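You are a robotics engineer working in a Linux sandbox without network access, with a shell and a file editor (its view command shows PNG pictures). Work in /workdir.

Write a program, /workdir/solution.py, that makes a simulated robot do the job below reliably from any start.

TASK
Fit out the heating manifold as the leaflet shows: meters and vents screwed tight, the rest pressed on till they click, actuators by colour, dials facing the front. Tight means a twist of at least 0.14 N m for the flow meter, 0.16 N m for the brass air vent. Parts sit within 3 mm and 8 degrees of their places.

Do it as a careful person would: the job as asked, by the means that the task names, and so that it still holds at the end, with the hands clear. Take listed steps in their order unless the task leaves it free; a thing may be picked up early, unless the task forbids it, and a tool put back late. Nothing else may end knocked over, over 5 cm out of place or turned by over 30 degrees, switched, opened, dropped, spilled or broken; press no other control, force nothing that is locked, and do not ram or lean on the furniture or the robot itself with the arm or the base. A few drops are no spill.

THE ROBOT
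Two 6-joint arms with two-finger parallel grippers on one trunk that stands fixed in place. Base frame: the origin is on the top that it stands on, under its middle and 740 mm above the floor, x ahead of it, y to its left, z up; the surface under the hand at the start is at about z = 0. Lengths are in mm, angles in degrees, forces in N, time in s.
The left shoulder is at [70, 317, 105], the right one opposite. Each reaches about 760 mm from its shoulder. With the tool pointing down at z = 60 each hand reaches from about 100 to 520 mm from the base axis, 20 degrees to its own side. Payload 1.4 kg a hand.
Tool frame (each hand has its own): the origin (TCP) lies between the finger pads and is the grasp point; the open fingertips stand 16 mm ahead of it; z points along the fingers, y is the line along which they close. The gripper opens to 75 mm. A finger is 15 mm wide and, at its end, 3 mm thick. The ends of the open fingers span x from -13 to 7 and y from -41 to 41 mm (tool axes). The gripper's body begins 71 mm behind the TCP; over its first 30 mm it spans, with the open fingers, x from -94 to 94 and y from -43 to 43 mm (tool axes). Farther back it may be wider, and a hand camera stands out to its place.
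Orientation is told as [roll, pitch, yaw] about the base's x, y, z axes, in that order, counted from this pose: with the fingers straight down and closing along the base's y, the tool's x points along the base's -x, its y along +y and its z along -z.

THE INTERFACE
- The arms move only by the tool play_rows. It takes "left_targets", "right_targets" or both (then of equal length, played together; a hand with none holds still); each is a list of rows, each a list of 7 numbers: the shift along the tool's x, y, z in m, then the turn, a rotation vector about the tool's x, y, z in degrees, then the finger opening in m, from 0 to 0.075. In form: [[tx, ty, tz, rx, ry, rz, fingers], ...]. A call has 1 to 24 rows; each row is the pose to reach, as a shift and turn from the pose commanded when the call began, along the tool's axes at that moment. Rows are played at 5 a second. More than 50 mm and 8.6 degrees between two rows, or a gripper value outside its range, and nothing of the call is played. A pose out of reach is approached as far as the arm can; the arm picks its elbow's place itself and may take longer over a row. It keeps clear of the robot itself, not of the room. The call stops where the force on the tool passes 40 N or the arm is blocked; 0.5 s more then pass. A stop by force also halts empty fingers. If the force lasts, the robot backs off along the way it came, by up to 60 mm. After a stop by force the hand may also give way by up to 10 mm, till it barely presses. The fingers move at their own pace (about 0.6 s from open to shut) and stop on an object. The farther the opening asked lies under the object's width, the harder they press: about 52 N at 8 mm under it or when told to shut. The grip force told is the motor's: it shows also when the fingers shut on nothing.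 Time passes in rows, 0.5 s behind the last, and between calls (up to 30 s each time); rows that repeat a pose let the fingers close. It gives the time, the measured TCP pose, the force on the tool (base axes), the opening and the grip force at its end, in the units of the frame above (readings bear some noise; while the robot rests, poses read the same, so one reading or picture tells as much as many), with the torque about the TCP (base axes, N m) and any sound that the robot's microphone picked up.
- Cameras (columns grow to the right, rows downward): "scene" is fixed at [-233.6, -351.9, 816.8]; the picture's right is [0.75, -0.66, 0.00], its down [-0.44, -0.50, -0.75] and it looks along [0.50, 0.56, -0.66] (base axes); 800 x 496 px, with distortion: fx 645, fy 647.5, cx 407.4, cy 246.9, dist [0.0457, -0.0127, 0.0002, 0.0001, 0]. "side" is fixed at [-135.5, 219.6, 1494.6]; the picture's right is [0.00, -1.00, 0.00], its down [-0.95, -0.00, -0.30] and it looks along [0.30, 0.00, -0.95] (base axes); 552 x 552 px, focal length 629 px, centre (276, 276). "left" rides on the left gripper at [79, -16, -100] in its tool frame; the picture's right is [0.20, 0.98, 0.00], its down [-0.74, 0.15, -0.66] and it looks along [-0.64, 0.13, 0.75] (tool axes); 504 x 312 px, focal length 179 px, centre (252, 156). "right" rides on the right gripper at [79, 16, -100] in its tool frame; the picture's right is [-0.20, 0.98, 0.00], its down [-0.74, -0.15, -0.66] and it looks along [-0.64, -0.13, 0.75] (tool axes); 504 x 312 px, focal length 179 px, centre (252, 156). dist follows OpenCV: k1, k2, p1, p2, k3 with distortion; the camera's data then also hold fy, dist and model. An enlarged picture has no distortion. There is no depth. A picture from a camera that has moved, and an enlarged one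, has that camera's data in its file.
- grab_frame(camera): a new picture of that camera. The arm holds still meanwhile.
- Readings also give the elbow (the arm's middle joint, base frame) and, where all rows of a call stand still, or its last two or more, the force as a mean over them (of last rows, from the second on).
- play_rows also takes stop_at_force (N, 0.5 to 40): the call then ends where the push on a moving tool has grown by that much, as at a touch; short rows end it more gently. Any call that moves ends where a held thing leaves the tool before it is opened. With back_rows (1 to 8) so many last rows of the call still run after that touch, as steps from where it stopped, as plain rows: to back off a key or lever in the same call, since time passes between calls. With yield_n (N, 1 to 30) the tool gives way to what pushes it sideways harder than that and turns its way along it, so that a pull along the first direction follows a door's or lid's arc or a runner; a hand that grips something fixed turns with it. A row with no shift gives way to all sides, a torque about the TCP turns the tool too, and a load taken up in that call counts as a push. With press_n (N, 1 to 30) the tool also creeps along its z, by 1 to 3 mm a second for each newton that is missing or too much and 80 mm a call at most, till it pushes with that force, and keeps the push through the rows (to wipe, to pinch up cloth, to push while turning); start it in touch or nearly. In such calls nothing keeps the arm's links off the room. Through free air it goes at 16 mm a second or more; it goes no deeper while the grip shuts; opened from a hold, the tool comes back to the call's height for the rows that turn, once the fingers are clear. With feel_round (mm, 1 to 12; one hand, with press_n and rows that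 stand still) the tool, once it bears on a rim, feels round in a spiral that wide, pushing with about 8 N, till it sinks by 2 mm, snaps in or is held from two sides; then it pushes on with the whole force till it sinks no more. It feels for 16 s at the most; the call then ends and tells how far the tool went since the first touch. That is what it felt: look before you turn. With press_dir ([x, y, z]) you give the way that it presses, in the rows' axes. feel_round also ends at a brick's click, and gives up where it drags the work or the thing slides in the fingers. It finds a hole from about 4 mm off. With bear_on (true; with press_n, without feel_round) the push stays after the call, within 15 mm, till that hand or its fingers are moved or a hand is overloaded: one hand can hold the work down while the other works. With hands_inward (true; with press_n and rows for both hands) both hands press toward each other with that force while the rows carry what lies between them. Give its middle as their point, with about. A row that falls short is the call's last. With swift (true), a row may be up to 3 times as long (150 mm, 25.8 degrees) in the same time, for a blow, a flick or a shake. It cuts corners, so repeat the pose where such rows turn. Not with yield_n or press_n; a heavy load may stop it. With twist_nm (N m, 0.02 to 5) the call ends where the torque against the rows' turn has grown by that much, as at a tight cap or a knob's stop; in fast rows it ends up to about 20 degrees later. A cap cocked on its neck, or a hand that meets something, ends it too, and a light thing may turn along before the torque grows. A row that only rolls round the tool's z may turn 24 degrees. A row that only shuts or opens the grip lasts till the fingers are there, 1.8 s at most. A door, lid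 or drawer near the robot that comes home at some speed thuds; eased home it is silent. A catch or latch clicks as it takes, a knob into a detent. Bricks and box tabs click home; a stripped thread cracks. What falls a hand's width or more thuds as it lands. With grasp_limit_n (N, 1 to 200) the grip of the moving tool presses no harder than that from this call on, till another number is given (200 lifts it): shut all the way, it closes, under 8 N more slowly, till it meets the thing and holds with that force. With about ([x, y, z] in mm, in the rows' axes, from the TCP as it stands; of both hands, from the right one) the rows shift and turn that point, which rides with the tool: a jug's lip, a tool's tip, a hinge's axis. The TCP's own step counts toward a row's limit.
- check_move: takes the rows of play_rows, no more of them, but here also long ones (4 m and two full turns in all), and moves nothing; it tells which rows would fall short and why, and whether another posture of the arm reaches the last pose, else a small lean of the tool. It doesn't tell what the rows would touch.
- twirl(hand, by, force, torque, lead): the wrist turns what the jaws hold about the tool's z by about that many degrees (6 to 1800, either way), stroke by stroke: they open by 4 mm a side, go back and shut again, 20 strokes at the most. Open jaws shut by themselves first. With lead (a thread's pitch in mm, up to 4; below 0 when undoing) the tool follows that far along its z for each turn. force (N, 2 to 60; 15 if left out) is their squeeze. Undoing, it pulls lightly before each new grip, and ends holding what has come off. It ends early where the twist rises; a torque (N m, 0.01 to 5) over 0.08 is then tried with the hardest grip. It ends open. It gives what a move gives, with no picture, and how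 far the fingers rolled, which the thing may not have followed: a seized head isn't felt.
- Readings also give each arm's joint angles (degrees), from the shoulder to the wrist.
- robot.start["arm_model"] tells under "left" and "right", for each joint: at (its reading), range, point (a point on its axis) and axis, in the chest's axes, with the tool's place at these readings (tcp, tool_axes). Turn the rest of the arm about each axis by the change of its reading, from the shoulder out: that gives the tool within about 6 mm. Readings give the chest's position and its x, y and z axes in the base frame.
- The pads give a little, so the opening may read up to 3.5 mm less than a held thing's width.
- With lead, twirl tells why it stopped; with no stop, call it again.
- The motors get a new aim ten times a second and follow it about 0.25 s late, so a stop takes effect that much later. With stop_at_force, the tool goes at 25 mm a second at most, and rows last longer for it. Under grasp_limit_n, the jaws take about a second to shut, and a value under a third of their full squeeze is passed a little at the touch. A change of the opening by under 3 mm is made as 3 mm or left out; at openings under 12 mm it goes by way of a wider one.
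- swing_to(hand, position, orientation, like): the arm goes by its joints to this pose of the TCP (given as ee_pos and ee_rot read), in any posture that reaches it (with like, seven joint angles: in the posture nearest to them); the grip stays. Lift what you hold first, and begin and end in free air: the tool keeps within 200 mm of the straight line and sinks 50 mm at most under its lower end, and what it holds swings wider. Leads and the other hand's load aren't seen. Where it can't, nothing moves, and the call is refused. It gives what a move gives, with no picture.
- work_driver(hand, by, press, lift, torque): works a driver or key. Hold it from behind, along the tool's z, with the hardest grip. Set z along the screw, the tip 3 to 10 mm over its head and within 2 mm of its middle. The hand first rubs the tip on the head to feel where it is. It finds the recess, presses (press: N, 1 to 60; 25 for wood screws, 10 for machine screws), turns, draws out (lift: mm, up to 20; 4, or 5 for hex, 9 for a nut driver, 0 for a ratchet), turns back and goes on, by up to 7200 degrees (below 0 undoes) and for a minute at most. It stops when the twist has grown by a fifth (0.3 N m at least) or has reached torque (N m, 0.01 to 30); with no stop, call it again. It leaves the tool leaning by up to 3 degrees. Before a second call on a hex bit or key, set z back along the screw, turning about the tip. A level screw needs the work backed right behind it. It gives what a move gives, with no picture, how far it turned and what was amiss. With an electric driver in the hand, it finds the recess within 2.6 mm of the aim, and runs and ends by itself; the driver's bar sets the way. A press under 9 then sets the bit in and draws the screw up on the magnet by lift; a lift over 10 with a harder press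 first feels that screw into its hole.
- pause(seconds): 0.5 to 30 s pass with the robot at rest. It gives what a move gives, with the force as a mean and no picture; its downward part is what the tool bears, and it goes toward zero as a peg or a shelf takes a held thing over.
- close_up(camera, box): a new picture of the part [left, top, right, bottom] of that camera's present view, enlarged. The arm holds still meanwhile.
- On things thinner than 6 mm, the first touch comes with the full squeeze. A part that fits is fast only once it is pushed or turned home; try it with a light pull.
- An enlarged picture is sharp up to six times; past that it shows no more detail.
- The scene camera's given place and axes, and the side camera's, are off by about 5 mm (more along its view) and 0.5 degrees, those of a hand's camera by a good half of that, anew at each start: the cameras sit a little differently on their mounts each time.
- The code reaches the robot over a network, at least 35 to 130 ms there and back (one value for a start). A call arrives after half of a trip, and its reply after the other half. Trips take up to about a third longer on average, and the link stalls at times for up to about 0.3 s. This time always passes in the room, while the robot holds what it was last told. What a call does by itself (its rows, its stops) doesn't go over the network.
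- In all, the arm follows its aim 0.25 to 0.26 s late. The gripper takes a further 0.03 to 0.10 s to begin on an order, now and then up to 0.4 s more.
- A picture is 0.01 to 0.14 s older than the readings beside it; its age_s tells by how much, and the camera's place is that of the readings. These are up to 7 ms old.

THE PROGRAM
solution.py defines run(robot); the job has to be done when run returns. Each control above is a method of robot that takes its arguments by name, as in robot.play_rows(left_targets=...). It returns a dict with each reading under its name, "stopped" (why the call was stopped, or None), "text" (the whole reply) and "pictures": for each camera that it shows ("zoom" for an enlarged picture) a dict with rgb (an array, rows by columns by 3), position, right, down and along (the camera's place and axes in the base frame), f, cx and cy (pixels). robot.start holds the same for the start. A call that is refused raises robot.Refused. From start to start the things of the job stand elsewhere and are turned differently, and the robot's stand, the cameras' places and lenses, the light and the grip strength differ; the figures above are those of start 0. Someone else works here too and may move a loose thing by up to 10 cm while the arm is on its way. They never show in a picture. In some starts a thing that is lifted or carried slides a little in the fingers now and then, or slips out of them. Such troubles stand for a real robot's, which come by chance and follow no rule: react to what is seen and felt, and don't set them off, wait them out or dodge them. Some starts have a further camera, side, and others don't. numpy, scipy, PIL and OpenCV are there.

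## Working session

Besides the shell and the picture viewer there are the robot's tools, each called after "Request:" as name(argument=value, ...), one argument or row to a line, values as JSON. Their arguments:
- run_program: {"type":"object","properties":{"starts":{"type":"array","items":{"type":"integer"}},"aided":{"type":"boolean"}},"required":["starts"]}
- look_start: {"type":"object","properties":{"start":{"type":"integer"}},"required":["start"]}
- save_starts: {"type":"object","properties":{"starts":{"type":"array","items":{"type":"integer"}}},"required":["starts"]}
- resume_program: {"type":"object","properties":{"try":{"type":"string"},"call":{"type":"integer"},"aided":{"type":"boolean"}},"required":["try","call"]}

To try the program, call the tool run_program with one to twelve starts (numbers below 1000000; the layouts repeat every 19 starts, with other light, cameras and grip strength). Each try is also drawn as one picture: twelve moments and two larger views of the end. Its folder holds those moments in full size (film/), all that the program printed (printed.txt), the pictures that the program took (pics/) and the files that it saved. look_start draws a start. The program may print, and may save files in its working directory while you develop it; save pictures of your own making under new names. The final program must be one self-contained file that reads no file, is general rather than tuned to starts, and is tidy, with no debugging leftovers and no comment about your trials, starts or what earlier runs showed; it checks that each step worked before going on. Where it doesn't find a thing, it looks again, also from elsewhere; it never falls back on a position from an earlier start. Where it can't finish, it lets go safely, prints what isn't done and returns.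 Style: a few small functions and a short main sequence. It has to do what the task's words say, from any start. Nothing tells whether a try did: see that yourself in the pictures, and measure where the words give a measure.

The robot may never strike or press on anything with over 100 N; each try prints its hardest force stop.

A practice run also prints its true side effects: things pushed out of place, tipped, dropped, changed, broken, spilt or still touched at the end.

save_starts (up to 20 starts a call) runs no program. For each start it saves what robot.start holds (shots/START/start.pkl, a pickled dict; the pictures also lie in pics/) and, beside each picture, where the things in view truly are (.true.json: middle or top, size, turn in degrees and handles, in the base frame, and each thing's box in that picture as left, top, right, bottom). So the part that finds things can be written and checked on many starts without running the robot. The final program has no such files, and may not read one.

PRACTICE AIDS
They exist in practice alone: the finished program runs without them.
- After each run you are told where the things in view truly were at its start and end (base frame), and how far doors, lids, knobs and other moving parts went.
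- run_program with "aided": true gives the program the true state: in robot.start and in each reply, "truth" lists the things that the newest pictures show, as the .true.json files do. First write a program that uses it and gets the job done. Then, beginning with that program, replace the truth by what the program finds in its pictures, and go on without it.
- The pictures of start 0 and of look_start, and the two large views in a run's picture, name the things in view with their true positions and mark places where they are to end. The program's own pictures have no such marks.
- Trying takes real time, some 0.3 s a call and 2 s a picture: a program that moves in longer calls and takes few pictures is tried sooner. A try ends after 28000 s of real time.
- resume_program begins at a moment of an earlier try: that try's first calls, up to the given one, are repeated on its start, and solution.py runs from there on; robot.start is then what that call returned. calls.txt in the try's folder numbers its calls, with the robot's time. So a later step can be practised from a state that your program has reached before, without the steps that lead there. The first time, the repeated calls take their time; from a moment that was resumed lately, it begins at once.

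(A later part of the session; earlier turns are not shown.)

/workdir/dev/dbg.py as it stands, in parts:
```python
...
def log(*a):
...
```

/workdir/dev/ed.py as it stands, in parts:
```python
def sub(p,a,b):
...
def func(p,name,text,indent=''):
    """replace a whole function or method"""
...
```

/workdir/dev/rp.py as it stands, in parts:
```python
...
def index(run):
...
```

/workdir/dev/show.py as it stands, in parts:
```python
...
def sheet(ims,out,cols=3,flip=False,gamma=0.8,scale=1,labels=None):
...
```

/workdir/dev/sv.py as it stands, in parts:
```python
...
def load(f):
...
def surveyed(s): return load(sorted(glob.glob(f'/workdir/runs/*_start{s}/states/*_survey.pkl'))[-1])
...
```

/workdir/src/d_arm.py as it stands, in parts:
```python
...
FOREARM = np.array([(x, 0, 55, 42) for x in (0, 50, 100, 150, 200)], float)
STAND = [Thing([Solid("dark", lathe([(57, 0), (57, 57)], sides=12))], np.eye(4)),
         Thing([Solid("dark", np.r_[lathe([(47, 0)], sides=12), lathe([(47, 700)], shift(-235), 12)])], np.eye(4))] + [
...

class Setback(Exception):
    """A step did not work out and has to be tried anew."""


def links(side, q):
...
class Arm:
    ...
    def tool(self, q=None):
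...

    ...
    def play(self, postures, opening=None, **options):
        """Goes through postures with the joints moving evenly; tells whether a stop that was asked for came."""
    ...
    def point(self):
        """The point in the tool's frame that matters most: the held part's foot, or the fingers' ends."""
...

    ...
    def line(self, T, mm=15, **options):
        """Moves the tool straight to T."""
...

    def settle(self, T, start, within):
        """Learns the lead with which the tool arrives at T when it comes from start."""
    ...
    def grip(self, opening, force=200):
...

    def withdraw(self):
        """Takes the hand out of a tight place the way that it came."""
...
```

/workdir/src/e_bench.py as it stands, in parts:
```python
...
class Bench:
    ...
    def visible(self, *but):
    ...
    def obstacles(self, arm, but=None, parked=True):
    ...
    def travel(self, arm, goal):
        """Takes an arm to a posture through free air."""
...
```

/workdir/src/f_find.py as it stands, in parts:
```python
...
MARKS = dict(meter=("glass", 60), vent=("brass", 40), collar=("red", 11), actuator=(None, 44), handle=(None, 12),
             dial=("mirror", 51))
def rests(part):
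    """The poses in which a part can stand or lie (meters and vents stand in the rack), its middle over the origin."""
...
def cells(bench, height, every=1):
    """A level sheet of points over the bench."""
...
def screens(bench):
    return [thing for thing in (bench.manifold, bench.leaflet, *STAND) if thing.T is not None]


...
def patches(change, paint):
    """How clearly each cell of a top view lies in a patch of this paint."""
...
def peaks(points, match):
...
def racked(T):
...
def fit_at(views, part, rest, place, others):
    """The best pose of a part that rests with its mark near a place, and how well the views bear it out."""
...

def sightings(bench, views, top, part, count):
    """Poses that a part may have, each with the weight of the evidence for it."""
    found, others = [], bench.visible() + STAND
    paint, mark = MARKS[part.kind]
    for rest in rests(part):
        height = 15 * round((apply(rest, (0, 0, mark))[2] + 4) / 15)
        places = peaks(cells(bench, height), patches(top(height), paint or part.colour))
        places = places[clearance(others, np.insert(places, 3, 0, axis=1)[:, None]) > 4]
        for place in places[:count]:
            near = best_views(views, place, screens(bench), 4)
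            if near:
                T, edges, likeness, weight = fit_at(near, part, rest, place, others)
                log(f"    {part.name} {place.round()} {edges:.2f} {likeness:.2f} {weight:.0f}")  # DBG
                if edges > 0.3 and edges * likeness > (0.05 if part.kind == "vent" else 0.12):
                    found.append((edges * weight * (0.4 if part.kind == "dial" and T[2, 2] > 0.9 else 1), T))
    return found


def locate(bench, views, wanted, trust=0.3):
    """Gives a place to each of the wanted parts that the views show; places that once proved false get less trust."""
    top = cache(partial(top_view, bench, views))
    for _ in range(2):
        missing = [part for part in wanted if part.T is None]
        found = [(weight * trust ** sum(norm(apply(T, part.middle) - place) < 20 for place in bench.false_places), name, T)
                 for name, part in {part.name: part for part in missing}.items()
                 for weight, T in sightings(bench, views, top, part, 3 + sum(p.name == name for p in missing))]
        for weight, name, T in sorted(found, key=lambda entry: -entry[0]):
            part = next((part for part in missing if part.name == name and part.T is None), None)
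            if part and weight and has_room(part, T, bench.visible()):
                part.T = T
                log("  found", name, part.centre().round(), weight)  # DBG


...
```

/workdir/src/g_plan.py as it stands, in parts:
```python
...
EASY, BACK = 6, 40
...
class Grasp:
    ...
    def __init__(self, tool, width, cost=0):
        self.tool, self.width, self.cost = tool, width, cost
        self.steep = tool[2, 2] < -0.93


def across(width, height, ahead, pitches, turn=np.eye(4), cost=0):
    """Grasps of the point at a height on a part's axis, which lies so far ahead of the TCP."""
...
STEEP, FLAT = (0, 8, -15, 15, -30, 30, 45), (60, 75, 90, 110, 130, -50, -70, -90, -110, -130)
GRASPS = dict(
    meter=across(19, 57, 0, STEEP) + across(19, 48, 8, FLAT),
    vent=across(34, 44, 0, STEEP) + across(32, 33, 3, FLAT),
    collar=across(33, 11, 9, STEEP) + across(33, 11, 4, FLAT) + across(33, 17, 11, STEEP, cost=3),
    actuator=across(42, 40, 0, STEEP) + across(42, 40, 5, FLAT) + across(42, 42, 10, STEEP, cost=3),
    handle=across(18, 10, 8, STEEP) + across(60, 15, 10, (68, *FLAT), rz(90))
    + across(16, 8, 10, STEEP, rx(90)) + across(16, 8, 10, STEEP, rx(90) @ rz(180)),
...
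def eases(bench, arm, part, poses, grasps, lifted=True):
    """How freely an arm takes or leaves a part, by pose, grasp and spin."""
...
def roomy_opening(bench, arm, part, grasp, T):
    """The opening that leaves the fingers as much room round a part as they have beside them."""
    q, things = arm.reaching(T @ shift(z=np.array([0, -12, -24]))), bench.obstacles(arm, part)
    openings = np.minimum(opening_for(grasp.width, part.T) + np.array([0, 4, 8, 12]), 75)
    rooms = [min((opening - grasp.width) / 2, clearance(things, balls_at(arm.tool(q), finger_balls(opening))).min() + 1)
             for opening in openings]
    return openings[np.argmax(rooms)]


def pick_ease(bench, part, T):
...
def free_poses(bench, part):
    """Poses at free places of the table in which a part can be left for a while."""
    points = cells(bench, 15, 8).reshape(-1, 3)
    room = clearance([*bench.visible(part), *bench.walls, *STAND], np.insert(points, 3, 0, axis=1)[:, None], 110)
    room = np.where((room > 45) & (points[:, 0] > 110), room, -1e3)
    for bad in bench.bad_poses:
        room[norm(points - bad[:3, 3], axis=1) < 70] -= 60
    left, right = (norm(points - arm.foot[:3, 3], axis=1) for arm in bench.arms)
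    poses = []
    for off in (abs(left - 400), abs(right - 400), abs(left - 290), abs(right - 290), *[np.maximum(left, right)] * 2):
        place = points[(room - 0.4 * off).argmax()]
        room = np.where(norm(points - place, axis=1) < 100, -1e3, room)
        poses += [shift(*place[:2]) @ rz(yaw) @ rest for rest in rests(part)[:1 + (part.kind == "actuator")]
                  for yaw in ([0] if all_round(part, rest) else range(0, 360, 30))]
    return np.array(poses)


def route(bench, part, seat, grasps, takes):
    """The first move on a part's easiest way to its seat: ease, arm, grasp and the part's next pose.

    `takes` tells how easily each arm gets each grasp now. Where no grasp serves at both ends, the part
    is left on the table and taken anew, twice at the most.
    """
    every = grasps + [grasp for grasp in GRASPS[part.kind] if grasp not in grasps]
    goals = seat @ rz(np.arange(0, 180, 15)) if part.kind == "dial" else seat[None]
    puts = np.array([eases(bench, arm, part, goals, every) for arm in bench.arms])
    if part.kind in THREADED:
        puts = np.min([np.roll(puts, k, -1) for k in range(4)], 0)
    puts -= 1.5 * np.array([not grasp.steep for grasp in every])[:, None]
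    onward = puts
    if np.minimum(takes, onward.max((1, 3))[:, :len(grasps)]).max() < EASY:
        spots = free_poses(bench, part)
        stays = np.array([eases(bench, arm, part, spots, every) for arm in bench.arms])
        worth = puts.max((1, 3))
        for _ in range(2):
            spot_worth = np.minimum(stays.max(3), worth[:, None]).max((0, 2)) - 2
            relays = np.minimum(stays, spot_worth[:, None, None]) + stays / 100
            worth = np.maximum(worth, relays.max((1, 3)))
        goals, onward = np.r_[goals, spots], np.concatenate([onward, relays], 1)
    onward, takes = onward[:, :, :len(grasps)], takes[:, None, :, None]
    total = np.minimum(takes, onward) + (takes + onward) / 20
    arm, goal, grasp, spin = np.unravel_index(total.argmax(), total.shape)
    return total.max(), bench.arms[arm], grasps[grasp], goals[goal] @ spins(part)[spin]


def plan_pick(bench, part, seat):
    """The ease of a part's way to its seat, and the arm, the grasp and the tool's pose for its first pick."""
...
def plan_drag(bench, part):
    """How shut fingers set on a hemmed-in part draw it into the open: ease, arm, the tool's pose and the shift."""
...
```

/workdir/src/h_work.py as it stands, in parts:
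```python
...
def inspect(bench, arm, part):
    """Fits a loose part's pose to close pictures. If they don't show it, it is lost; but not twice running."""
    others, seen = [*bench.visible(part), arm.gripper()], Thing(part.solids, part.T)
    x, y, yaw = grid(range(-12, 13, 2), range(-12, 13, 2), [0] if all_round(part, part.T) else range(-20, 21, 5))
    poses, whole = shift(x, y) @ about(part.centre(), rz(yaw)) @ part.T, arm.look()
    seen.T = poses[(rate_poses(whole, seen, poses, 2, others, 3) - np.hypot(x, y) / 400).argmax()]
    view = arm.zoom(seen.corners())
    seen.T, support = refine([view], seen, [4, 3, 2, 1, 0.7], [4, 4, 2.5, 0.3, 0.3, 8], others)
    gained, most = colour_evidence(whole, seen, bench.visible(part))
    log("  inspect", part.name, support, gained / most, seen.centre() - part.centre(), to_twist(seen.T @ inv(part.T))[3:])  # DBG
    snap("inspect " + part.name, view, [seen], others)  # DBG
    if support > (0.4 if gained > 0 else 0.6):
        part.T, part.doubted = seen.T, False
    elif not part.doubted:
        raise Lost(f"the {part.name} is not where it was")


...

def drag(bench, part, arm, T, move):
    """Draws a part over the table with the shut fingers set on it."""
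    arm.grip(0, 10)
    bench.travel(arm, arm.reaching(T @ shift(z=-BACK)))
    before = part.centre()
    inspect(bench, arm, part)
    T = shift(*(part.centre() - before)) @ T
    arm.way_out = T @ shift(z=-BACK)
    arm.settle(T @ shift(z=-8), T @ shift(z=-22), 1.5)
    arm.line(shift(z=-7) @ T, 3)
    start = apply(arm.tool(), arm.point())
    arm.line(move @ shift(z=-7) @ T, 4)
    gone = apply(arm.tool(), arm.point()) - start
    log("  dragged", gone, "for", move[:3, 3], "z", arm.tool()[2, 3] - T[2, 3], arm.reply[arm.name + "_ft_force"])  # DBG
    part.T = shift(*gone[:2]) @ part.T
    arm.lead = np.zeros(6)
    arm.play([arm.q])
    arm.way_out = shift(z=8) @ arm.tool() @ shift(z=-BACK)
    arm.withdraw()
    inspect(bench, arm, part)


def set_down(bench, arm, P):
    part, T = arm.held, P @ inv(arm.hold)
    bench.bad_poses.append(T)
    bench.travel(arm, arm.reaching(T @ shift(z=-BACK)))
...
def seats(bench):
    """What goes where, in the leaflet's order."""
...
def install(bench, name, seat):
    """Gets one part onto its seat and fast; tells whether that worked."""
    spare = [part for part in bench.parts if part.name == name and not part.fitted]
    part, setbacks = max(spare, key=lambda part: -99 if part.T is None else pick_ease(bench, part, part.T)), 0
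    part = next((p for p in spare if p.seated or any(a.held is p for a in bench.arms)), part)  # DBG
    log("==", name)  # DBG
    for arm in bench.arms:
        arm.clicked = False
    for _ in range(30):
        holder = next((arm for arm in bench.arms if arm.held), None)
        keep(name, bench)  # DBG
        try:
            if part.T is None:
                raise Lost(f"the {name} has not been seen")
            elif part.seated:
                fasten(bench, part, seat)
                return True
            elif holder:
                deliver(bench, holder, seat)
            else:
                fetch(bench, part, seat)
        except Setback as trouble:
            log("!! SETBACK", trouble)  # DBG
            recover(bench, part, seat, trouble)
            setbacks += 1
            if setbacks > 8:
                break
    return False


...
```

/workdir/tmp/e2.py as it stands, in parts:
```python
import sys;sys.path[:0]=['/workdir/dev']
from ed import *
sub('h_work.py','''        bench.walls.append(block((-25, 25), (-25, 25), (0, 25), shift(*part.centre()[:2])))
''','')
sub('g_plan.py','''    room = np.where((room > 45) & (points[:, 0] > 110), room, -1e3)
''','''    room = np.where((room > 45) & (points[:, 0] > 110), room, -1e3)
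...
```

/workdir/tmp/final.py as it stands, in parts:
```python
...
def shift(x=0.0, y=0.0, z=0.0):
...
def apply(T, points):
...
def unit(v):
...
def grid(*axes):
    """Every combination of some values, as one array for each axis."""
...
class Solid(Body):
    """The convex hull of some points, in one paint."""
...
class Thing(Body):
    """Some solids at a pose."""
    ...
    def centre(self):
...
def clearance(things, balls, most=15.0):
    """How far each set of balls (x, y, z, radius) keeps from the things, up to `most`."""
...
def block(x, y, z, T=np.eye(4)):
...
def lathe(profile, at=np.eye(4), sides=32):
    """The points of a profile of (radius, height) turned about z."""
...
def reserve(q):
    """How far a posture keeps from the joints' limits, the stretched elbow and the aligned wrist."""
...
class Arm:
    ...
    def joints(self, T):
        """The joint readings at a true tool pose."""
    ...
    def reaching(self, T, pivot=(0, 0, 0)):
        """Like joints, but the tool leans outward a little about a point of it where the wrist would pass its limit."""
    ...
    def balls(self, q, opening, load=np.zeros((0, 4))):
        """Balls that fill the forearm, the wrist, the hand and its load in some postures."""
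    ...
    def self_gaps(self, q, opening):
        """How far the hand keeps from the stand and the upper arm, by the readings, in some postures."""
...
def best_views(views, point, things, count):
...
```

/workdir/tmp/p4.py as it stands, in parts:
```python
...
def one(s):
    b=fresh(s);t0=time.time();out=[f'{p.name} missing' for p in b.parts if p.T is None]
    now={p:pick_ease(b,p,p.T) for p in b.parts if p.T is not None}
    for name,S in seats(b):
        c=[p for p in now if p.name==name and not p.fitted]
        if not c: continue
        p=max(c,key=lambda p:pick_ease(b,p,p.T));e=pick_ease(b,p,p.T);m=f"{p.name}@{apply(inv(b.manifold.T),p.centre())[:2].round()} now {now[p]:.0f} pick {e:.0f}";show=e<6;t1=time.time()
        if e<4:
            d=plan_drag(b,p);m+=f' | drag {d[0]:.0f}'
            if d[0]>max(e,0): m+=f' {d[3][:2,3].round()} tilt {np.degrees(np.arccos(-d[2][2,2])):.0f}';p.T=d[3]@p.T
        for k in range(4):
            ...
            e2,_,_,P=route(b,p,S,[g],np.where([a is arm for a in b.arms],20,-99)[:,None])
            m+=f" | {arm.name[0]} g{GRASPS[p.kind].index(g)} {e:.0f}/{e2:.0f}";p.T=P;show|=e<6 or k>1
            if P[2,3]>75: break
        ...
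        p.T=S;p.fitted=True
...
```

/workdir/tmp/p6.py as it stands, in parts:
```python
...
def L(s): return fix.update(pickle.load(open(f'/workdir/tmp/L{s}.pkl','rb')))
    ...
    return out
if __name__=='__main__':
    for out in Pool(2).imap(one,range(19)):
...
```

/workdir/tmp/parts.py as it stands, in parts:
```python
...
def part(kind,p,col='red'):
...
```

View /workdir/tmp/s.png

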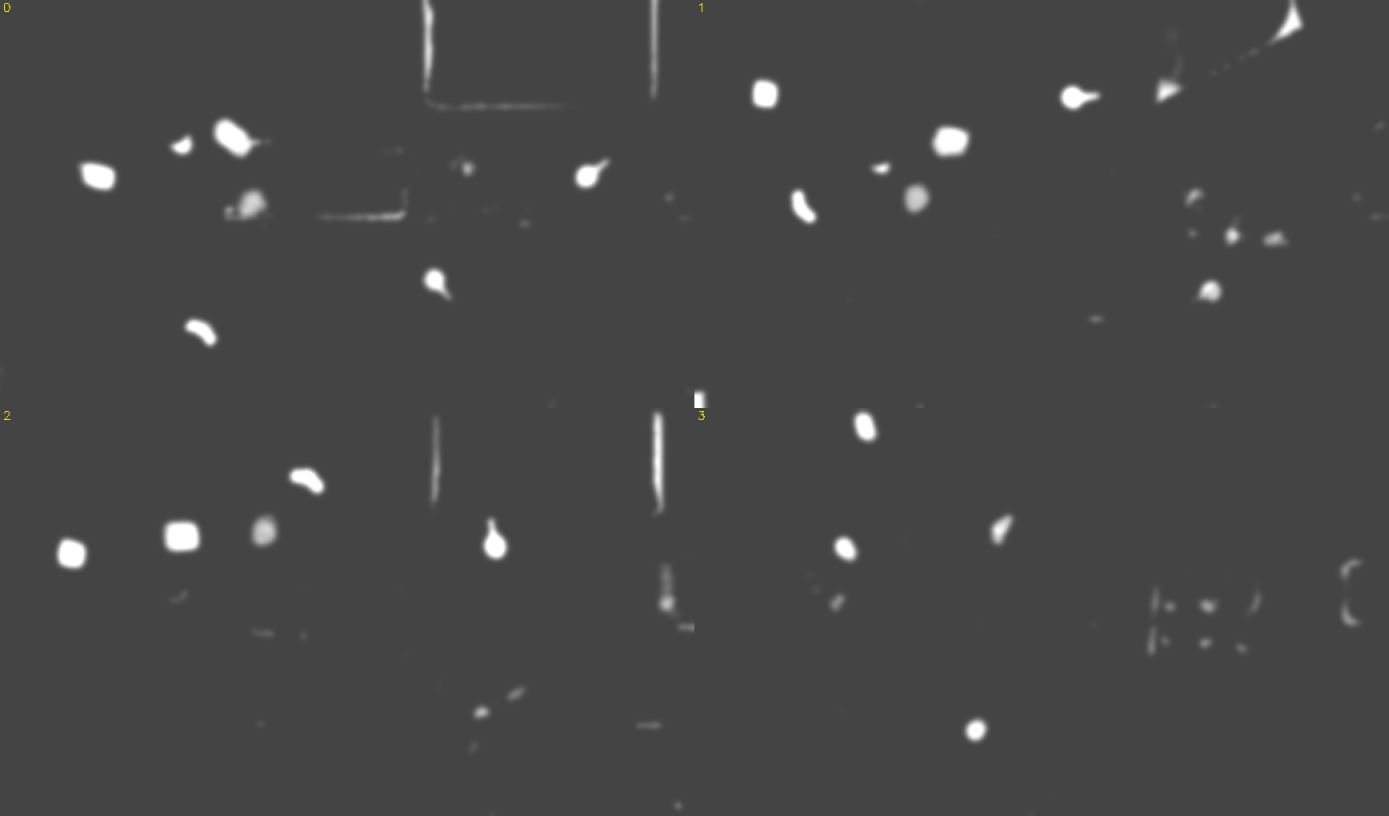

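```bash
cd /workdir; cat > tmp/t3.py <<'E'
import sys;sys.path[:0]=['dev','tmp']
from sv import *
b=surveyed(8)
V=best_views(b.views,b.rack.centre(),[b.manifold],6)
sheet([cv2.resize(v.rgb,None,fx=1.2,fy=1.2)[::-1,::-1] for v in V],'tmp/s.png',3,gamma=0.8,scale=1)
E
python tmp/t3.py; python - <<'E'
import json,glob
for s in range(19):
    j=json.load(open(f'/workdir/shots/{s}/pics/000_scene.true.json'));print(s,len(j['things']),[(t['name'][:12],t['centre'],t['tilt']) for t in j['things'] if 'dial' in t['name'] or 'therm' in t['name'] or 'gauge' in t['name']])
E
```

```text
0 16 []
1 16 []
2 16 []
3 16 []
4 16 [('dial thermom', [128.0, -161.0, 7.0], 91)]
5 16 []
6 16 []
7 16 []
8 16 []
9 16 []
10 16 []
11 16 []
12 16 []
13 16 [('dial thermom', [164.0, 107.0, 7.0], 91)]
14 16 []
15 16 []
16 16 []
17 16 []
18 16 []
```

View /workdir/tmp/s.png

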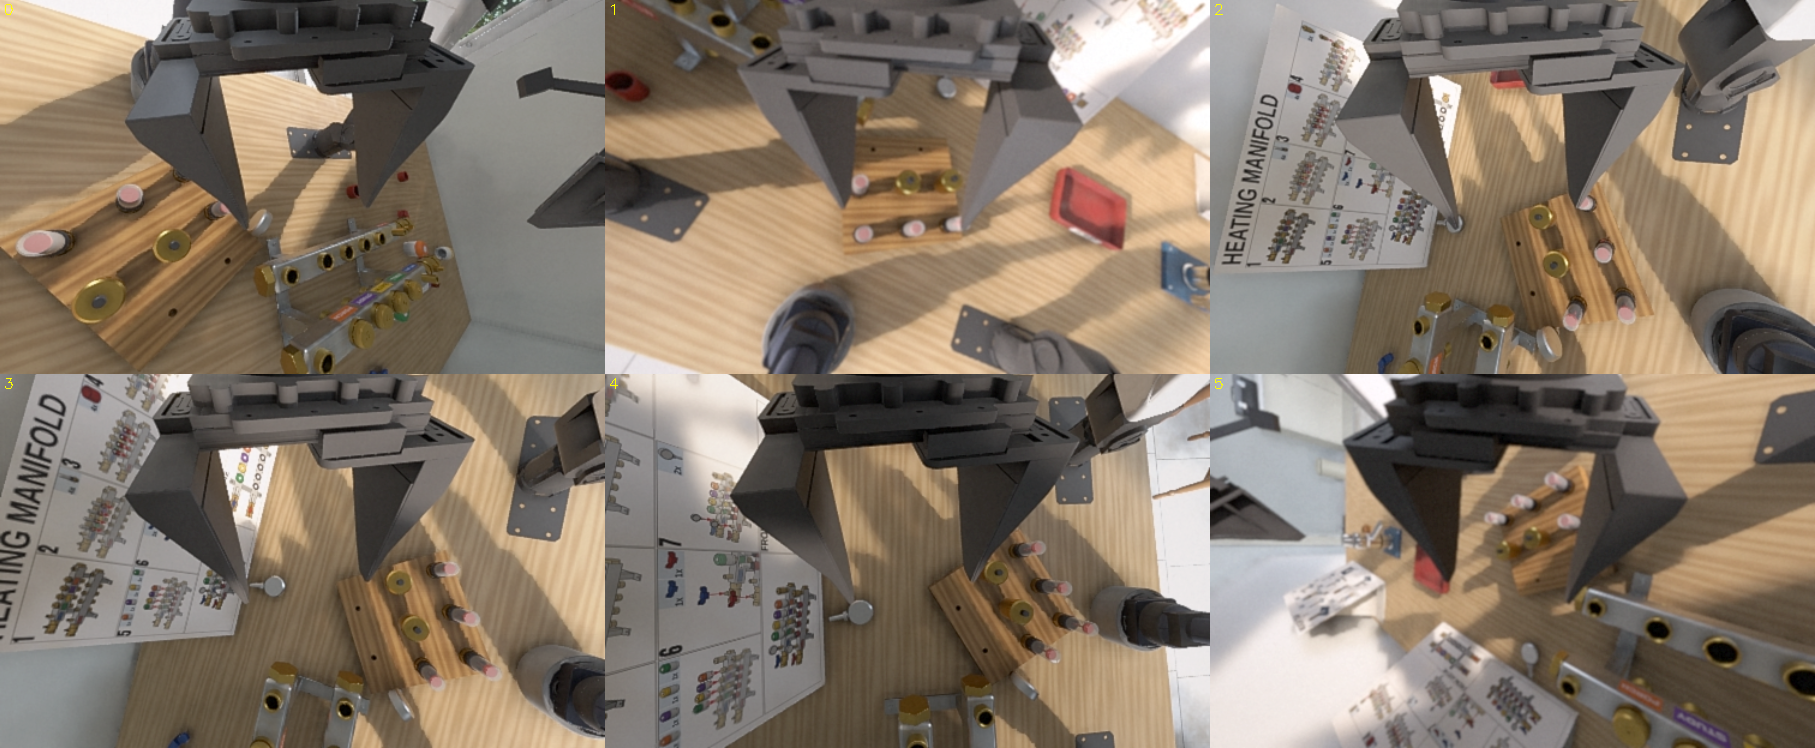

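```bash
cd /workdir; cat > tmp/p7.py <<'E'
import sys;sys.path[:0]=['dev','tmp']
from p6 import *
def terms(b,a,p,T,op):
    q=a.reaching(T);r=reserve(a.joints(T));qq=np.nan_to_num(q)
    return np.array([r+1,clearance(b.obstacles(a,p),a.balls(qq,op),12),a.self_gaps(qq,op)-5]),q
for s,at in ((7,(134,-307)),(12,(136,-255)),(17,(138,269)),(3,(157,-230))):
    b=L(s);p=min((p for p in b.parts if p.T is not None),key=lambda p:norm(p.centre()[:2]-at))
    for name,S in seats(b)[:4 if p.kind=='collar' else 16]:
        o=next(o for o in b.parts if o.name==name and not o.fitted);o.T=S;o.fitted=True
    print(s,p.name,p.centre().round())
    if p.kind=='collar':
      for a in b.arms:
        for h,ahead in ((11,9),(17,11)):
            pitch,spin=grid(range(-80,81,5),range(0,360,5))
            T=p.T@rz(spin)@shift(z=h)@ry(-pitch)@DOWN@shift(z=-ahead)
            for op in (47,41):
                E,q=terms(b,a,p,T,op);k=E.min(0).argmax()
                print('  ',a.name,h,op,'pitch',pitch[k],'y',T[k,:3,1].round(2),'z',T[k,:3,2].round(2),E[:,k].round(1),q[k].round())
    d=plan_drag(b,p);print('  drag',d[0],d[1].name,'z',d[2][:3,2].round(2),'y',d[2][:3,1].round(2),d[3][:2,3].round(),d[1].reaching(d[2]).round())
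E
python tmp/p7.py
```

```text
7 collar [ 134. -307.   11.]
   left 11 47 pitch -45.0 y [-0.8  0.6  0. ] z [-0.4 -0.6 -0.7] [-14.1 -22.  -10.3] [ 70.  54.  69.  25.  50. 133.]
   left 11 41 pitch -45.0 y [-0.8  0.6  0. ] z [-0.4 -0.6 -0.7] [-14.1 -22.   -8. ] [ 70.  54.  69.  25.  50. 133.]
   left 17 47 pitch -50.0 y [-0.8  0.6  0. ] z [-0.5 -0.6 -0.6] [-16.2 -17.7  -8.4] [ 70.  53.  74.  18.  46. 135.]
   left 17 41 pitch -50.0 y [-0.8  0.6  0. ] z [-0.5 -0.6 -0.6] [-16.2 -17.7  -6.7] [ 70.  53.  74.  18.  46. 135.]
   right 11 47 pitch -25.0 y [0.7 0.7 0. ] z [-0.3  0.3 -0.9] [24.2 -2.9 -3.8] [-30.  -4. 143.  65.  84.  16.]
   right 11 41 pitch -30.0 y [0.8 0.5 0. ] z [-0.3  0.4 -0.9] [23.6  1.7 -2.8] [-37.   0. 143.  65.  81.  17.]
   right 17 47 pitch -25.0 y [0.7 0.7 0. ] z [-0.3  0.3 -0.9] [21.9  4.9 -2.2] [-30.  -5. 142.  67.  84.  16.]
   right 17 41 pitch -25.0 y [0.8 0.6 0. ] z [-0.3  0.3 -0.9] [22.   5.1 -1.3] [-33.  -6. 143.  67.  83.  17.]
  drag 5.656272528282555 right z [-0.3  0.3 -0.9] y [ 0.8  0.5 -0.1] [ 11. -64.] [-30.  -7. 141.  69.  87.  29.]
12 collar [ 136. -255.   11.]
   left 11 47 pitch 55.0 y [ 0.7 -0.8 -0. ] z [-0.6 -0.5 -0.6] [ 30.5 -10.1 -10.3] [ 71.  47.  72.  30.  40. -54.]
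   left 11 41 pitch 55.0 y [ 0.7 -0.7 -0. ] z [-0.6 -0.6 -0.6] [33.5 -9.1 -9.9] [ 72.  43.  79.  21.  42. -47.]
   left 17 47 pitch 55.0 y [ 0.7 -0.7 -0. ] z [-0.6 -0.6 -0.6] [ 33.4 -10.3  -9.8] [ 72.  43.  78.  23.  42. -47.]
   left 17 41 pitch 55.0 y [ 0.8 -0.6 -0. ] z [-0.5 -0.6 -0.6] [36.7 -9.5 -9.5] [ 72.  40.  84.  15.  46. -41.]
   right 11 47 pitch -5.0 y [ 0.2  1.  -0. ] z [-0.1  0.  -1. ] [25.   1.9 -3.3] [ 16. -26. 149.  61.  87.  29.]
   right 11 41 pitch -5.0 y [ 0.2  1.  -0. ] z [-0.1  0.  -1. ] [25.   1.9 -3.3] [ 16. -26. 149.  61.  87.  29.]
   right 17 47 pitch -5.0 y [ 0.2  1.  -0. ] z [-0.1  0.  -1. ] [25.1  6.5 -3.4] [ 16. -27. 148.  64.  87.  29.]
   right 17 41 pitch -5.0 y [ 0.2  1.  -0. ] z [-0.1  0.  -1. ] [25.1  6.5 -3.4] [ 16. -27. 148.  64.  87.  29.]
  drag 9.680402889882638 right z [-0.  -0.2 -1. ] y [-0.   1.  -0.2] [18. 30.] [ 36. -21. 144.  66.  98.  36.]
17 collar [138. 269.  10.]
   left 11 47 pitch -20.0 y [-0.7  0.7 -0. ] z [-0.2 -0.2 -0.9] [26.5 -3.8 -3.7] [-15. -17. 149.  61.  80.  24.]
   left 11 41 pitch -20.0 y [-0.7  0.7 -0. ] z [-0.2 -0.2 -0.9] [26.5 -3.8 -3.7] [-15. -17. 149.  61.  80.  24.]
   left 17 47 pitch -20.0 y [-0.7  0.7 -0. ] z [-0.2 -0.2 -0.9] [25.3 -3.5 -4.9] [-15. -18. 148.  64.  80.  24.]
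   left 17 41 pitch -20.0 y [-0.7  0.7 -0. ] z [-0.2 -0.2 -0.9] [25.3 -3.5 -4.9] [-15. -18. 148.  64.  80.  24.]
   right 11 47 pitch 55.0 y [-0.8 -0.7 -0. ] z [-0.5  0.6 -0.6] [ 36.3 -14.   -3.9] [ 72.  48.  72.  22.  45. -41.]
   right 11 41 pitch 55.0 y [-0.8 -0.7 -0. ] z [-0.5  0.6 -0.6] [ 36.3 -14.   -2.4] [ 72.  48.  72.  22.  45. -41.]
   right 17 47 pitch 60.0 y [-0.7 -0.7 -0. ] z [-0.6  0.6 -0.5] [28.7 -9.3  2.4] [ 70.  49.  71.  23.  38. -46.]
   right 17 41 pitch 60.0 y [-0.7 -0.7 -0. ] z [-0.6  0.6 -0.5] [28.7 -9.3  3.9] [ 70.  49.  71.  23.  38. -46.]
  drag 7.167784516565751 left z [-0.1  0.6 -0.8] y [-0.6  0.6  0.5] [ 11. -64.] [ 45.  -9. 140.  74. 109.  86.]
3 dial [ 157. -230.    7.]
  drag 7.3040158247624305 right z [ 0.2 -0.3 -0.9] y [ 0.   0.9 -0.3] [35.  0.] [ 58. -20. 143.  66. 111.  57.]
```

```bash
cd /workdir; cat > tmp/e3.py <<'E'
import sys;sys.path[:0]=['/workdir/dev']
from ed import *
# stand: what is seen, and what the arm keeps clear of
s=open('/workdir/src/d_arm.py').read();i=s.index('STAND = [');j=s.index('\n\n\nclass Setback')
s=s[:i]+'''POSTS = [Thing([Solid("dark", points)], np.eye(4)) for points in (
    lathe([(57, 0), (57, 57)], sides=12), np.r_[lathe([(47, 0)], sides=12), lathe([(47, 700)], shift(-235), 12)],
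    *(lathe([(50, 0), (50, 140)], shift(60, y), 12) for y in (-300, 300)))]
STAND = POSTS + [block((-48, 48), (-116, 116), (0, 55), shift(60, y)) for y in (-300, 300)]'''+s[j:]
open('/workdir/src/d_arm.py','w').write(s)
sub('f_find.py','(bench.manifold, bench.leaflet, *STAND)','(bench.manifold, bench.leaflet, *POSTS)')
func('f_find.py','sightings','''
def likely_places(bench, top, part, rest, others, count):
    """Where a part's mark may be if it rests so: over the rack's holes, or where a top view has its paint."""
    paint, mark = MARKS[part.kind]
    height = apply(rest, (0, 0, mark))[2]
    if racked(rest):
        places = apply(bench.rack.T, np.insert(RACK_HOLES[part.kind], 2, height, axis=1))
    else:
        height = 15 * round((height + 4) / 15)
        places = peaks(cells(bench, height), patches(top(height), paint or part.colour))
    return places[clearance(others, np.insert(places, 3, 0, axis=1)[:, None]) > 4][:count]


def sightings(bench, views, top, part, count):
    """Poses that a part may have, each with the weight of the evidence for it."""
    found, others = [], bench.visible() + POSTS
    for rest in rests(part):
        for place in likely_places(bench, top, part, rest, others + STAND, count):
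            near = best_views(views, place, screens(bench), 4)
            if near:
                T, edges, likeness, weight = fit_at(near, part, rest, place, others)
                log(f"    {part.name} {place.round()} {edges:.2f} {likeness:.2f} {weight:.0f}")  # DBG
                if racked(rest) and edges > 0.35:
                    found.append((edges * max(weight, 200), T))
                elif edges > 0.3 and edges * likeness > (0.05 if part.kind in RACK_HOLES else 0.12):
                    found.append((edges * weight * (0.4 if part.kind == "dial" and T[2, 2] > 0.9 else 1), T))
    return found
''')
sub('f_find.py','''    for _ in range(2):
        missing = [part for part in wanted if part.T is None]
''','''    for greys in (False, True, True):
        missing = [part for part in wanted if part.T is None and (greys or part.kind != "dial")]
''')
sub('f_find.py','3 + sum(p.name == name for p in missing)','4 + sum(p.name == name for p in missing)')
sub('h_work.py','if support > (0.4 if gained > 0 else 0.6):','if support > (0.3 if racked(part.T) else 0.4 if gained > 0 else 0.6):')
# wall grasps
sub('g_plan.py','''        self.steep = tool[2, 2] < -0.93
''','''        self.steep, self.by_wall = tool[2, 2] < -0.93, width < 8
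''')
sub('g_plan.py','''    collar=across(33, 11, 9, STEEP) + across(33, 11, 4, FLAT) + across(33, 17, 11, STEEP, cost=3),
''','''    collar=across(33, 11, 9, STEEP) + across(33, 11, 4, FLAT) + across(33, 17, 11, STEEP, cost=3)
    + [grasp for y in (-13.6, 13.6) for grasp in across(5, 22, 8, (0, 10, -10, 20, -20), shift(1.5, y), cost=2)],
''')
sub('g_plan.py','''    puts -= 1.5 * np.array([not grasp.steep for grasp in every])[:, None]
''','''    puts -= np.array([1.5 * (not grasp.steep) + 99 * grasp.by_wall for grasp in every])[:, None]
''')
sub('g_plan.py','np.array([0, 4, 8, 12]), 75)','np.array([0, 4, 8, 12]) * (not grasp.by_wall), 75)')
func('h_work.py','drag','''
def drag(bench, part, arm, T, move):
    """Draws a part over the table with the shut fingers set on it."""
    bench.bad_poses.append(T)
    arm.grip(0, 10)
    bench.travel(arm, arm.reaching(T @ shift(z=-BACK)))
    before = part.centre()
    inspect(bench, arm, part)
    T = shift(*(part.centre() - before)) @ T
    arm.way_out = T @ shift(z=-BACK)
    arm.settle(T @ shift(z=-8), T @ shift(z=-22), 1.5)
    arm.line(shift(z=-6) @ T, 3)
    start = apply(arm.tool(), arm.point())
    for beyond, depth in ((0, 6), (15, 5), (30, 4)):
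        arm.line(shift(*beyond * unit(move[:2, 3]), -depth) @ move @ T, 4)
        gone = apply(arm.tool(), arm.point()) - start
        log("  dragged", gone, "for", move[:3, 3], "z", arm.tool()[2, 3] - T[2, 3], arm.reply[arm.name + "_ft_force"])  # DBG
        if norm(gone - move[:3, 3]) < 13:
            break
    part.T, arm.lead = shift(*gone[:2]) @ part.T, np.zeros(6)
    arm.play([arm.q])
    arm.way_out = shift(z=8) @ arm.tool() @ shift(z=-BACK)
    arm.withdraw()
    inspect(bench, arm, part)
''')
sub('h_work.py','if setbacks > 8:','if setbacks > 10:')
E
python tmp/e3.py; cat > tmp/p8.py <<'E'
import sys;sys.path[:0]=['dev','tmp']
from p6 import *
b=L(0);p=next(p for p in b.parts if p.kind=='collar')
for name,S in seats(b)[:4]:
    o=next(o for o in b.parts if o.name==name and not o.fitted);o.T=S;o.fitted=True
S=seats(b)[5][1]
for at in ((200,620),(480,380),(180,100)):
  for yaw in (0,45,90,135):
    p.T=shift(*at)@rz(yaw)@rests(p)[1];m=f'{at} {yaw} pick {pick_ease(b,p,p.T):.0f}'
    for k in range(3):
        e,arm,g,T=plan_pick(b,p,S)
        if e<-3: m+=' FAIL';break
        e2,_,_,P=route(b,p,S,[g],np.where([a is arm for a in b.arms],20,-99)[:,None])
        m+=f" | {arm.name[0]} g{GRASPS[p.kind].index(g)} {e:.0f}/{e2:.0f}";p.T=P
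        if P[2,3]>75: break
    print(m)
E
python tmp/p6.py | grep collar; python tmp/p8.py
```

```text
12 collar [-151.   16.   11.] base [ 136. -255.] up e -1 r g29 res 24.0 self [4.] []
13 collar [128. 203.  11.] base [409. 433.] up e 4 l g33 res 14.0 self [25.] [((5.1), 'manifold', array([ 79., -17., -99.]))]
14 collar [ 46. 214.  11.] base [335.  35.] up e 1 l g4 res 16.0 self [25.] [((-0.4), 'orange actuator', array([-42., -37., -44.]))]
17 collar [-144.   30.   10.] base [138. 269.] up e -3 l g24 res 21.0 self [2.] []
(200, 620) 0 pick 11 FAIL
(200, 620) 45 pick 11 FAIL
(200, 620) 90 pick 11 FAIL
(200, 620) 135 pick 11 FAIL
(480, 380) 0 pick -98 FAIL
(480, 380) 45 pick 10 FAIL
(480, 380) 90 pick 11 FAIL
(480, 380) 135 pick 4 FAIL
(180, 100) 0 pick 11 FAIL
(180, 100) 45 pick 11 FAIL
(180, 100) 90 pick 11 FAIL
(180, 100) 135 pick 11 FAIL
```

```bash
cd /workdir; cat > tmp/e4.py <<'E'
import sys;sys.path[:0]=['/workdir/dev']
from ed import *
sub('g_plan.py','''    + [grasp for y in (-13.6, 13.6) for grasp in across(5, 22, 8, (0, 10, -10, 20, -20), shift(1.5, y), cost=2)],
''','''    + [grasp for side, lean in product((-1, 1), (0, 14, 28))
       for grasp in across(5, 22, 8, (0, 12, -12), shift(1.5, 13.6 * side) @ rx(-lean * side), cost=2 + lean / 20)],
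''')
E
python tmp/e4.py; python tmp/p6.py | grep collar;  cat > tmp/p9.py <<'E'
import sys;sys.path[:0]=['dev','tmp']
from p6 import *
b=L(0);p=next(p for p in b.parts if p.kind=='collar')
for name,S in seats(b)[:4]:
    o=next(o for o in b.parts if o.name==name and not o.fitted);o.T=S;o.fitted=True
S=seats(b)[5][1];P=list(range(-130,131,10));a=b.arms[0]
print('pitch',np.array(P))
for h,ahead in ((11,9),(11,4),(11,12),(17,11),(5,11)):
    G=across(33,h,ahead,P);print(h,ahead)
    print(' put ',eases(b,a,p,[S],G)[0].max(1).round().astype(int))
    print(' up  ',eases(b,a,p,[shift(200,620)],G)[0].max(1).round().astype(int))
    print(' lie ',eases(b,a,p,shift(200,620)@rz(np.arange(0,360,30))@rests(p)[1],G).max((0,2)).round().astype(int))
E
python tmp/p9.py
```

```text
7 collar [-146.  -41.   11.] base [ 134. -307.] up e 3 r g38 res 19.0 self [10.] [((5.2), 'meter', array([ -78.,   43., -166.]))]
14 collar [ 46. 214.  11.] base [335.  35.] up e 4 l g41 res 42.0 self [25.] [((5.5), 'green actuator', array([-32.,  36., -76.]))]
pitch [-130 -120 -110 -100  -90  -80  -70  -60  -50  -40  -30  -20  -10    0   10   20   30   40   50   60   70   80   90  100  110  120  130]
11 9
 put  [-100 -100  -99  -99  -99  -99  -99  -98  -98  -98  -98  -98    1    6    6    6    3  -98  -98  -98   -1  -99  -99  -99  -99 -100 -100]
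 up   [-100 -100  -99  -99  -99  -99  -99  -98  -98  -98   10   10   10   11   10    9    9    9    7  -98  -99  -99  -99  -99  -99 -100 -100]
 lie  [  0  11  11  11  11  11  11  11  11  11  -1 -99 -99 -99 -99 -99 -98 -98   0  11  11  11  11  11  11  11  11]
11 4
 put  [-100 -100  -99  -99  -99  -99  -99  -98  -98  -98  -98  -98  -98    4    4    4    2  -98  -98  -98  -99  -99  -99  -99  -99 -100 -100]
 up   [-100 -100  -99  -99  -99  -99  -99  -98  -98  -98    6    5    6    6    5    5    5    5    4  -98  -99  -99  -99  -99  -99 -100 -100]
 lie  [-98  10  11  11  11  11  10  10  10   9 -98 -99 -99 -99 -99 -99 -98 -98 -98  10  11  11  11  11  10  10  10]
11 12
 put  [-100 -100  -99  -99  -99  -99  -99  -98  -98  -98  -98  -98    4    6    7    7    3  -98  -98  -98    1  -99  -99  -99  -99 -100 -100]
 up   [-100 -100  -99  -99  -99  -99  -99  -98  -98  -98   11   11   11   11   11   11   11   11    9  -98  -99  -99  -99  -99  -99 -100 -100]
 lie  [  2  11  11  11  11  11  11  11  11  11   0 -99 -99 -99 -99 -99 -98 -98   2  11  11  11  11  11  11  11  11]
17 11
 put  [-100 -100  -99  -99  -99  -99  -99  -98  -98  -98    1    1    6    5    6    6    7    1   -1   -1    1  -99  -99  -99  -99 -100 -100]
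 up   [-100 -100  -99  -99  -99  -99  -99  -98  -98    2   11   11   11   11   11   11   11   11   11  -98  -99  -99  -99  -99  -99 -100 -100]
 lie  [  1  11  11  11  11  11  11  11  11  11  -1 -99 -99 -99 -99 -99 -98 -98   1  11  11  11  11  11  11  11  11]
5 11
 put  [-100 -100  -99  -99  -99  -99  -99  -98  -98  -98  -98  -98  -98    5    5    5    0  -98  -98  -98   -2  -99  -99  -99  -99 -100 -100]
 up   [-100 -100  -99  -99  -99  -99  -99  -98  -98  -98    6    6    6    7    6    5    5    4    2  -98  -99  -99  -99  -99  -99 -100 -100]
 lie  [  1  11  11  11  11  11  11  11  11  11   0 -99 -99 -99 -99 -99 -98 -98   1  11  11  11  11  11  11  11  11]
```

```bash
cd /workdir; cat > tmp/e5.py <<'E'
import sys;sys.path[:0]=['/workdir/dev']
from ed import *
sub('g_plan.py','across(33, 17, 11, STEEP, cost=3)','across(33, 17, 11, (*STEEP, 51), cost=3)')
sub('g_plan.py','rests(part)[:1 + (part.kind == "actuator")]','rests(part)[:1 + (part.kind in ("collar", "actuator"))]')
E
python tmp/e5.py; cat > tmp/p8.py <<'E'
import sys;sys.path[:0]=['dev','tmp']
from p6 import *
def one(job):
    s,k,r=job;b=L(s);SS=seats(b);name,S=SS[k]
    for n,X in SS[:k]:
        o=next(o for o in b.parts if o.name==n and not o.fitted);o.T=X;o.fitted=True
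    p=next(o for o in b.parts if o.name==name and not o.fitted);out=[];R=(rests(p)+[shift(51,0,7.3)@ry(90)@shift(z=-51)@shift(z=0)])[r]
    for at,yaw in (((-100,300),0),((-100,300),180),((200,150),100),((200,150),280)):
        p.T=b.manifold.T@shift(*at)@rz(yaw)@R;m=f'pick {pick_ease(b,p,p.T):.0f}'
        for _ in range(3):
            e,arm,g,T=plan_pick(b,p,S)
            if e<-3: m+=' FAIL';break
            e2,_,_,P=route(b,p,S,[g],np.where([a is arm for a in b.arms],20,-99)[:,None])
            m+=f" {arm.name[0]}g{GRASPS[p.kind].index(g)}:{e:.0f}";p.T=P
            if P[2,3]>75: break
        out.append(m)
    return s,name,r,' | '.join(out)
if __name__=='__main__':
    for r in Pool(2).imap(one,[(s,k,r) for s in (0,9) for k,r in ((2,0),(5,1),(9,0),(12,1),(12,2),(15,0),(15,1),(15,2),(17,0),(17,2))]): print(*r)
E
time python tmp/p8.py
```

```text
0 meter 0 pick 10 lg9:8 rg8:10 | pick 1 lg9:1 rg8:10 | pick 6 lg14:6 rg8:10 | pick 10 lg7:7
0 collar 1 pick 7 lg9:3 rg42:5 lg3:7 | pick 7 lg30:5 lg3:7 | pick 10 lg14:3 lg30:5 lg3:7 | pick 10 lg40:3 lg3:7
0 vent 0 pick 7 lg9:8 rg7:10 | pick 6 lg14:7 rg7:10 | pick 10 lg14:8 rg7:10 | pick 10 lg14:8 rg7:10
0 purple actuator 1 pick 11 lg7:8 lg5:10 | pick 7 lg7:7 lg5:10 | pick 10 lg7:7 lg5:10 | pick 10 lg7:8 lg5:10
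0 purple actuator 2 pick 5 lg16:2 lg7:7 lg5:10 | pick 5 lg16:2 lg7:7 lg5:10 | pick 5 lg16:2 lg7:7 lg5:10 | pick 5 lg16:2 lg7:7 lg5:10
0 red handle 0 pick 10 lg15:8 lg8:10 | pick 10 lg18:8 lg8:10 | pick 10 lg18:8 lg8:10 | pick 9 lg25:8 lg8:10
0 red handle 1 pick 9 lg0:8 | pick 9 lg0:8 | pick 8 lg0:8 | pick 8 lg0:8
0 red handle 2 pick 4 lg17:0 lg15:8 lg8:10 | pick 4 lg17:0 lg15:8 lg8:10 | pick -98 FAIL | pick -98 FAIL
0 dial 0 pick 9 lg15:9 | pick 10 lg15:9 | pick 9 lg15:9 | pick 9 lg15:9
0 dial 2 pick 10 lg15:9 | pick 9 lg15:10 | pick 9 lg15:9 | pick 9 lg15:9
9 meter 0 pick 10 FAIL | pick 10 FAIL | pick 9 FAIL | pick 9 FAIL
9 collar 1 pick 11 lg9:4 rg33:6 rg3:8 | pick 11 lg14:4 lg30:6 rg3:8 | pick 10 rg14:4 rg42:5 rg3:8 | pick 10 rg42:5 rg3:8
9 vent 0 pick 10 rg9:6 rg7:8 | pick 10 rg7:8 | pick 10 rg14:6 rg7:8 | pick 9 rg7:8
9 purple actuator 1 pick 11 lg7:7 rg5:10 | pick 11 lg14:6 rg7:8 rg5:10 | pick 11 rg15:6 lg7:8 rg5:10 | pick 10 rg7:8 rg5:10
9 purple actuator 2 pick 7 lg16:3 lg14:6 rg7:8 | pick 7 lg16:3 lg14:6 rg7:8 | pick 7 lg16:3 lg14:6 rg7:8 | pick 7 lg16:3 lg14:6 rg7:8
9 red handle 0 pick 10 lg7:9 | pick 10 lg13:8 | pick 9 rg18:8 lg8:10 | pick 9 rg25:8 lg8:10
9 red handle 1 pick 9 rg3:8 | pick 9 rg3:8 | pick 8 rg1:8 | pick 8 rg1:8
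9 red handle 2 pick 6 FAIL | pick 6 FAIL | pick -98 FAIL | pick -98 FAIL
9 dial 0 pick 9 lg16:10 | pick 10 lg16:10 | pick 9 rg15:9 | pick 8 rg51:8 lg15:10
9 dial 2 pick 10 lg16:10 | pick 9 lg57:8 | pick 8 lg24:7 | pick 9 rg15:9
real	2m28.454s
user	4m38.038s
sys	0m7.470s
```

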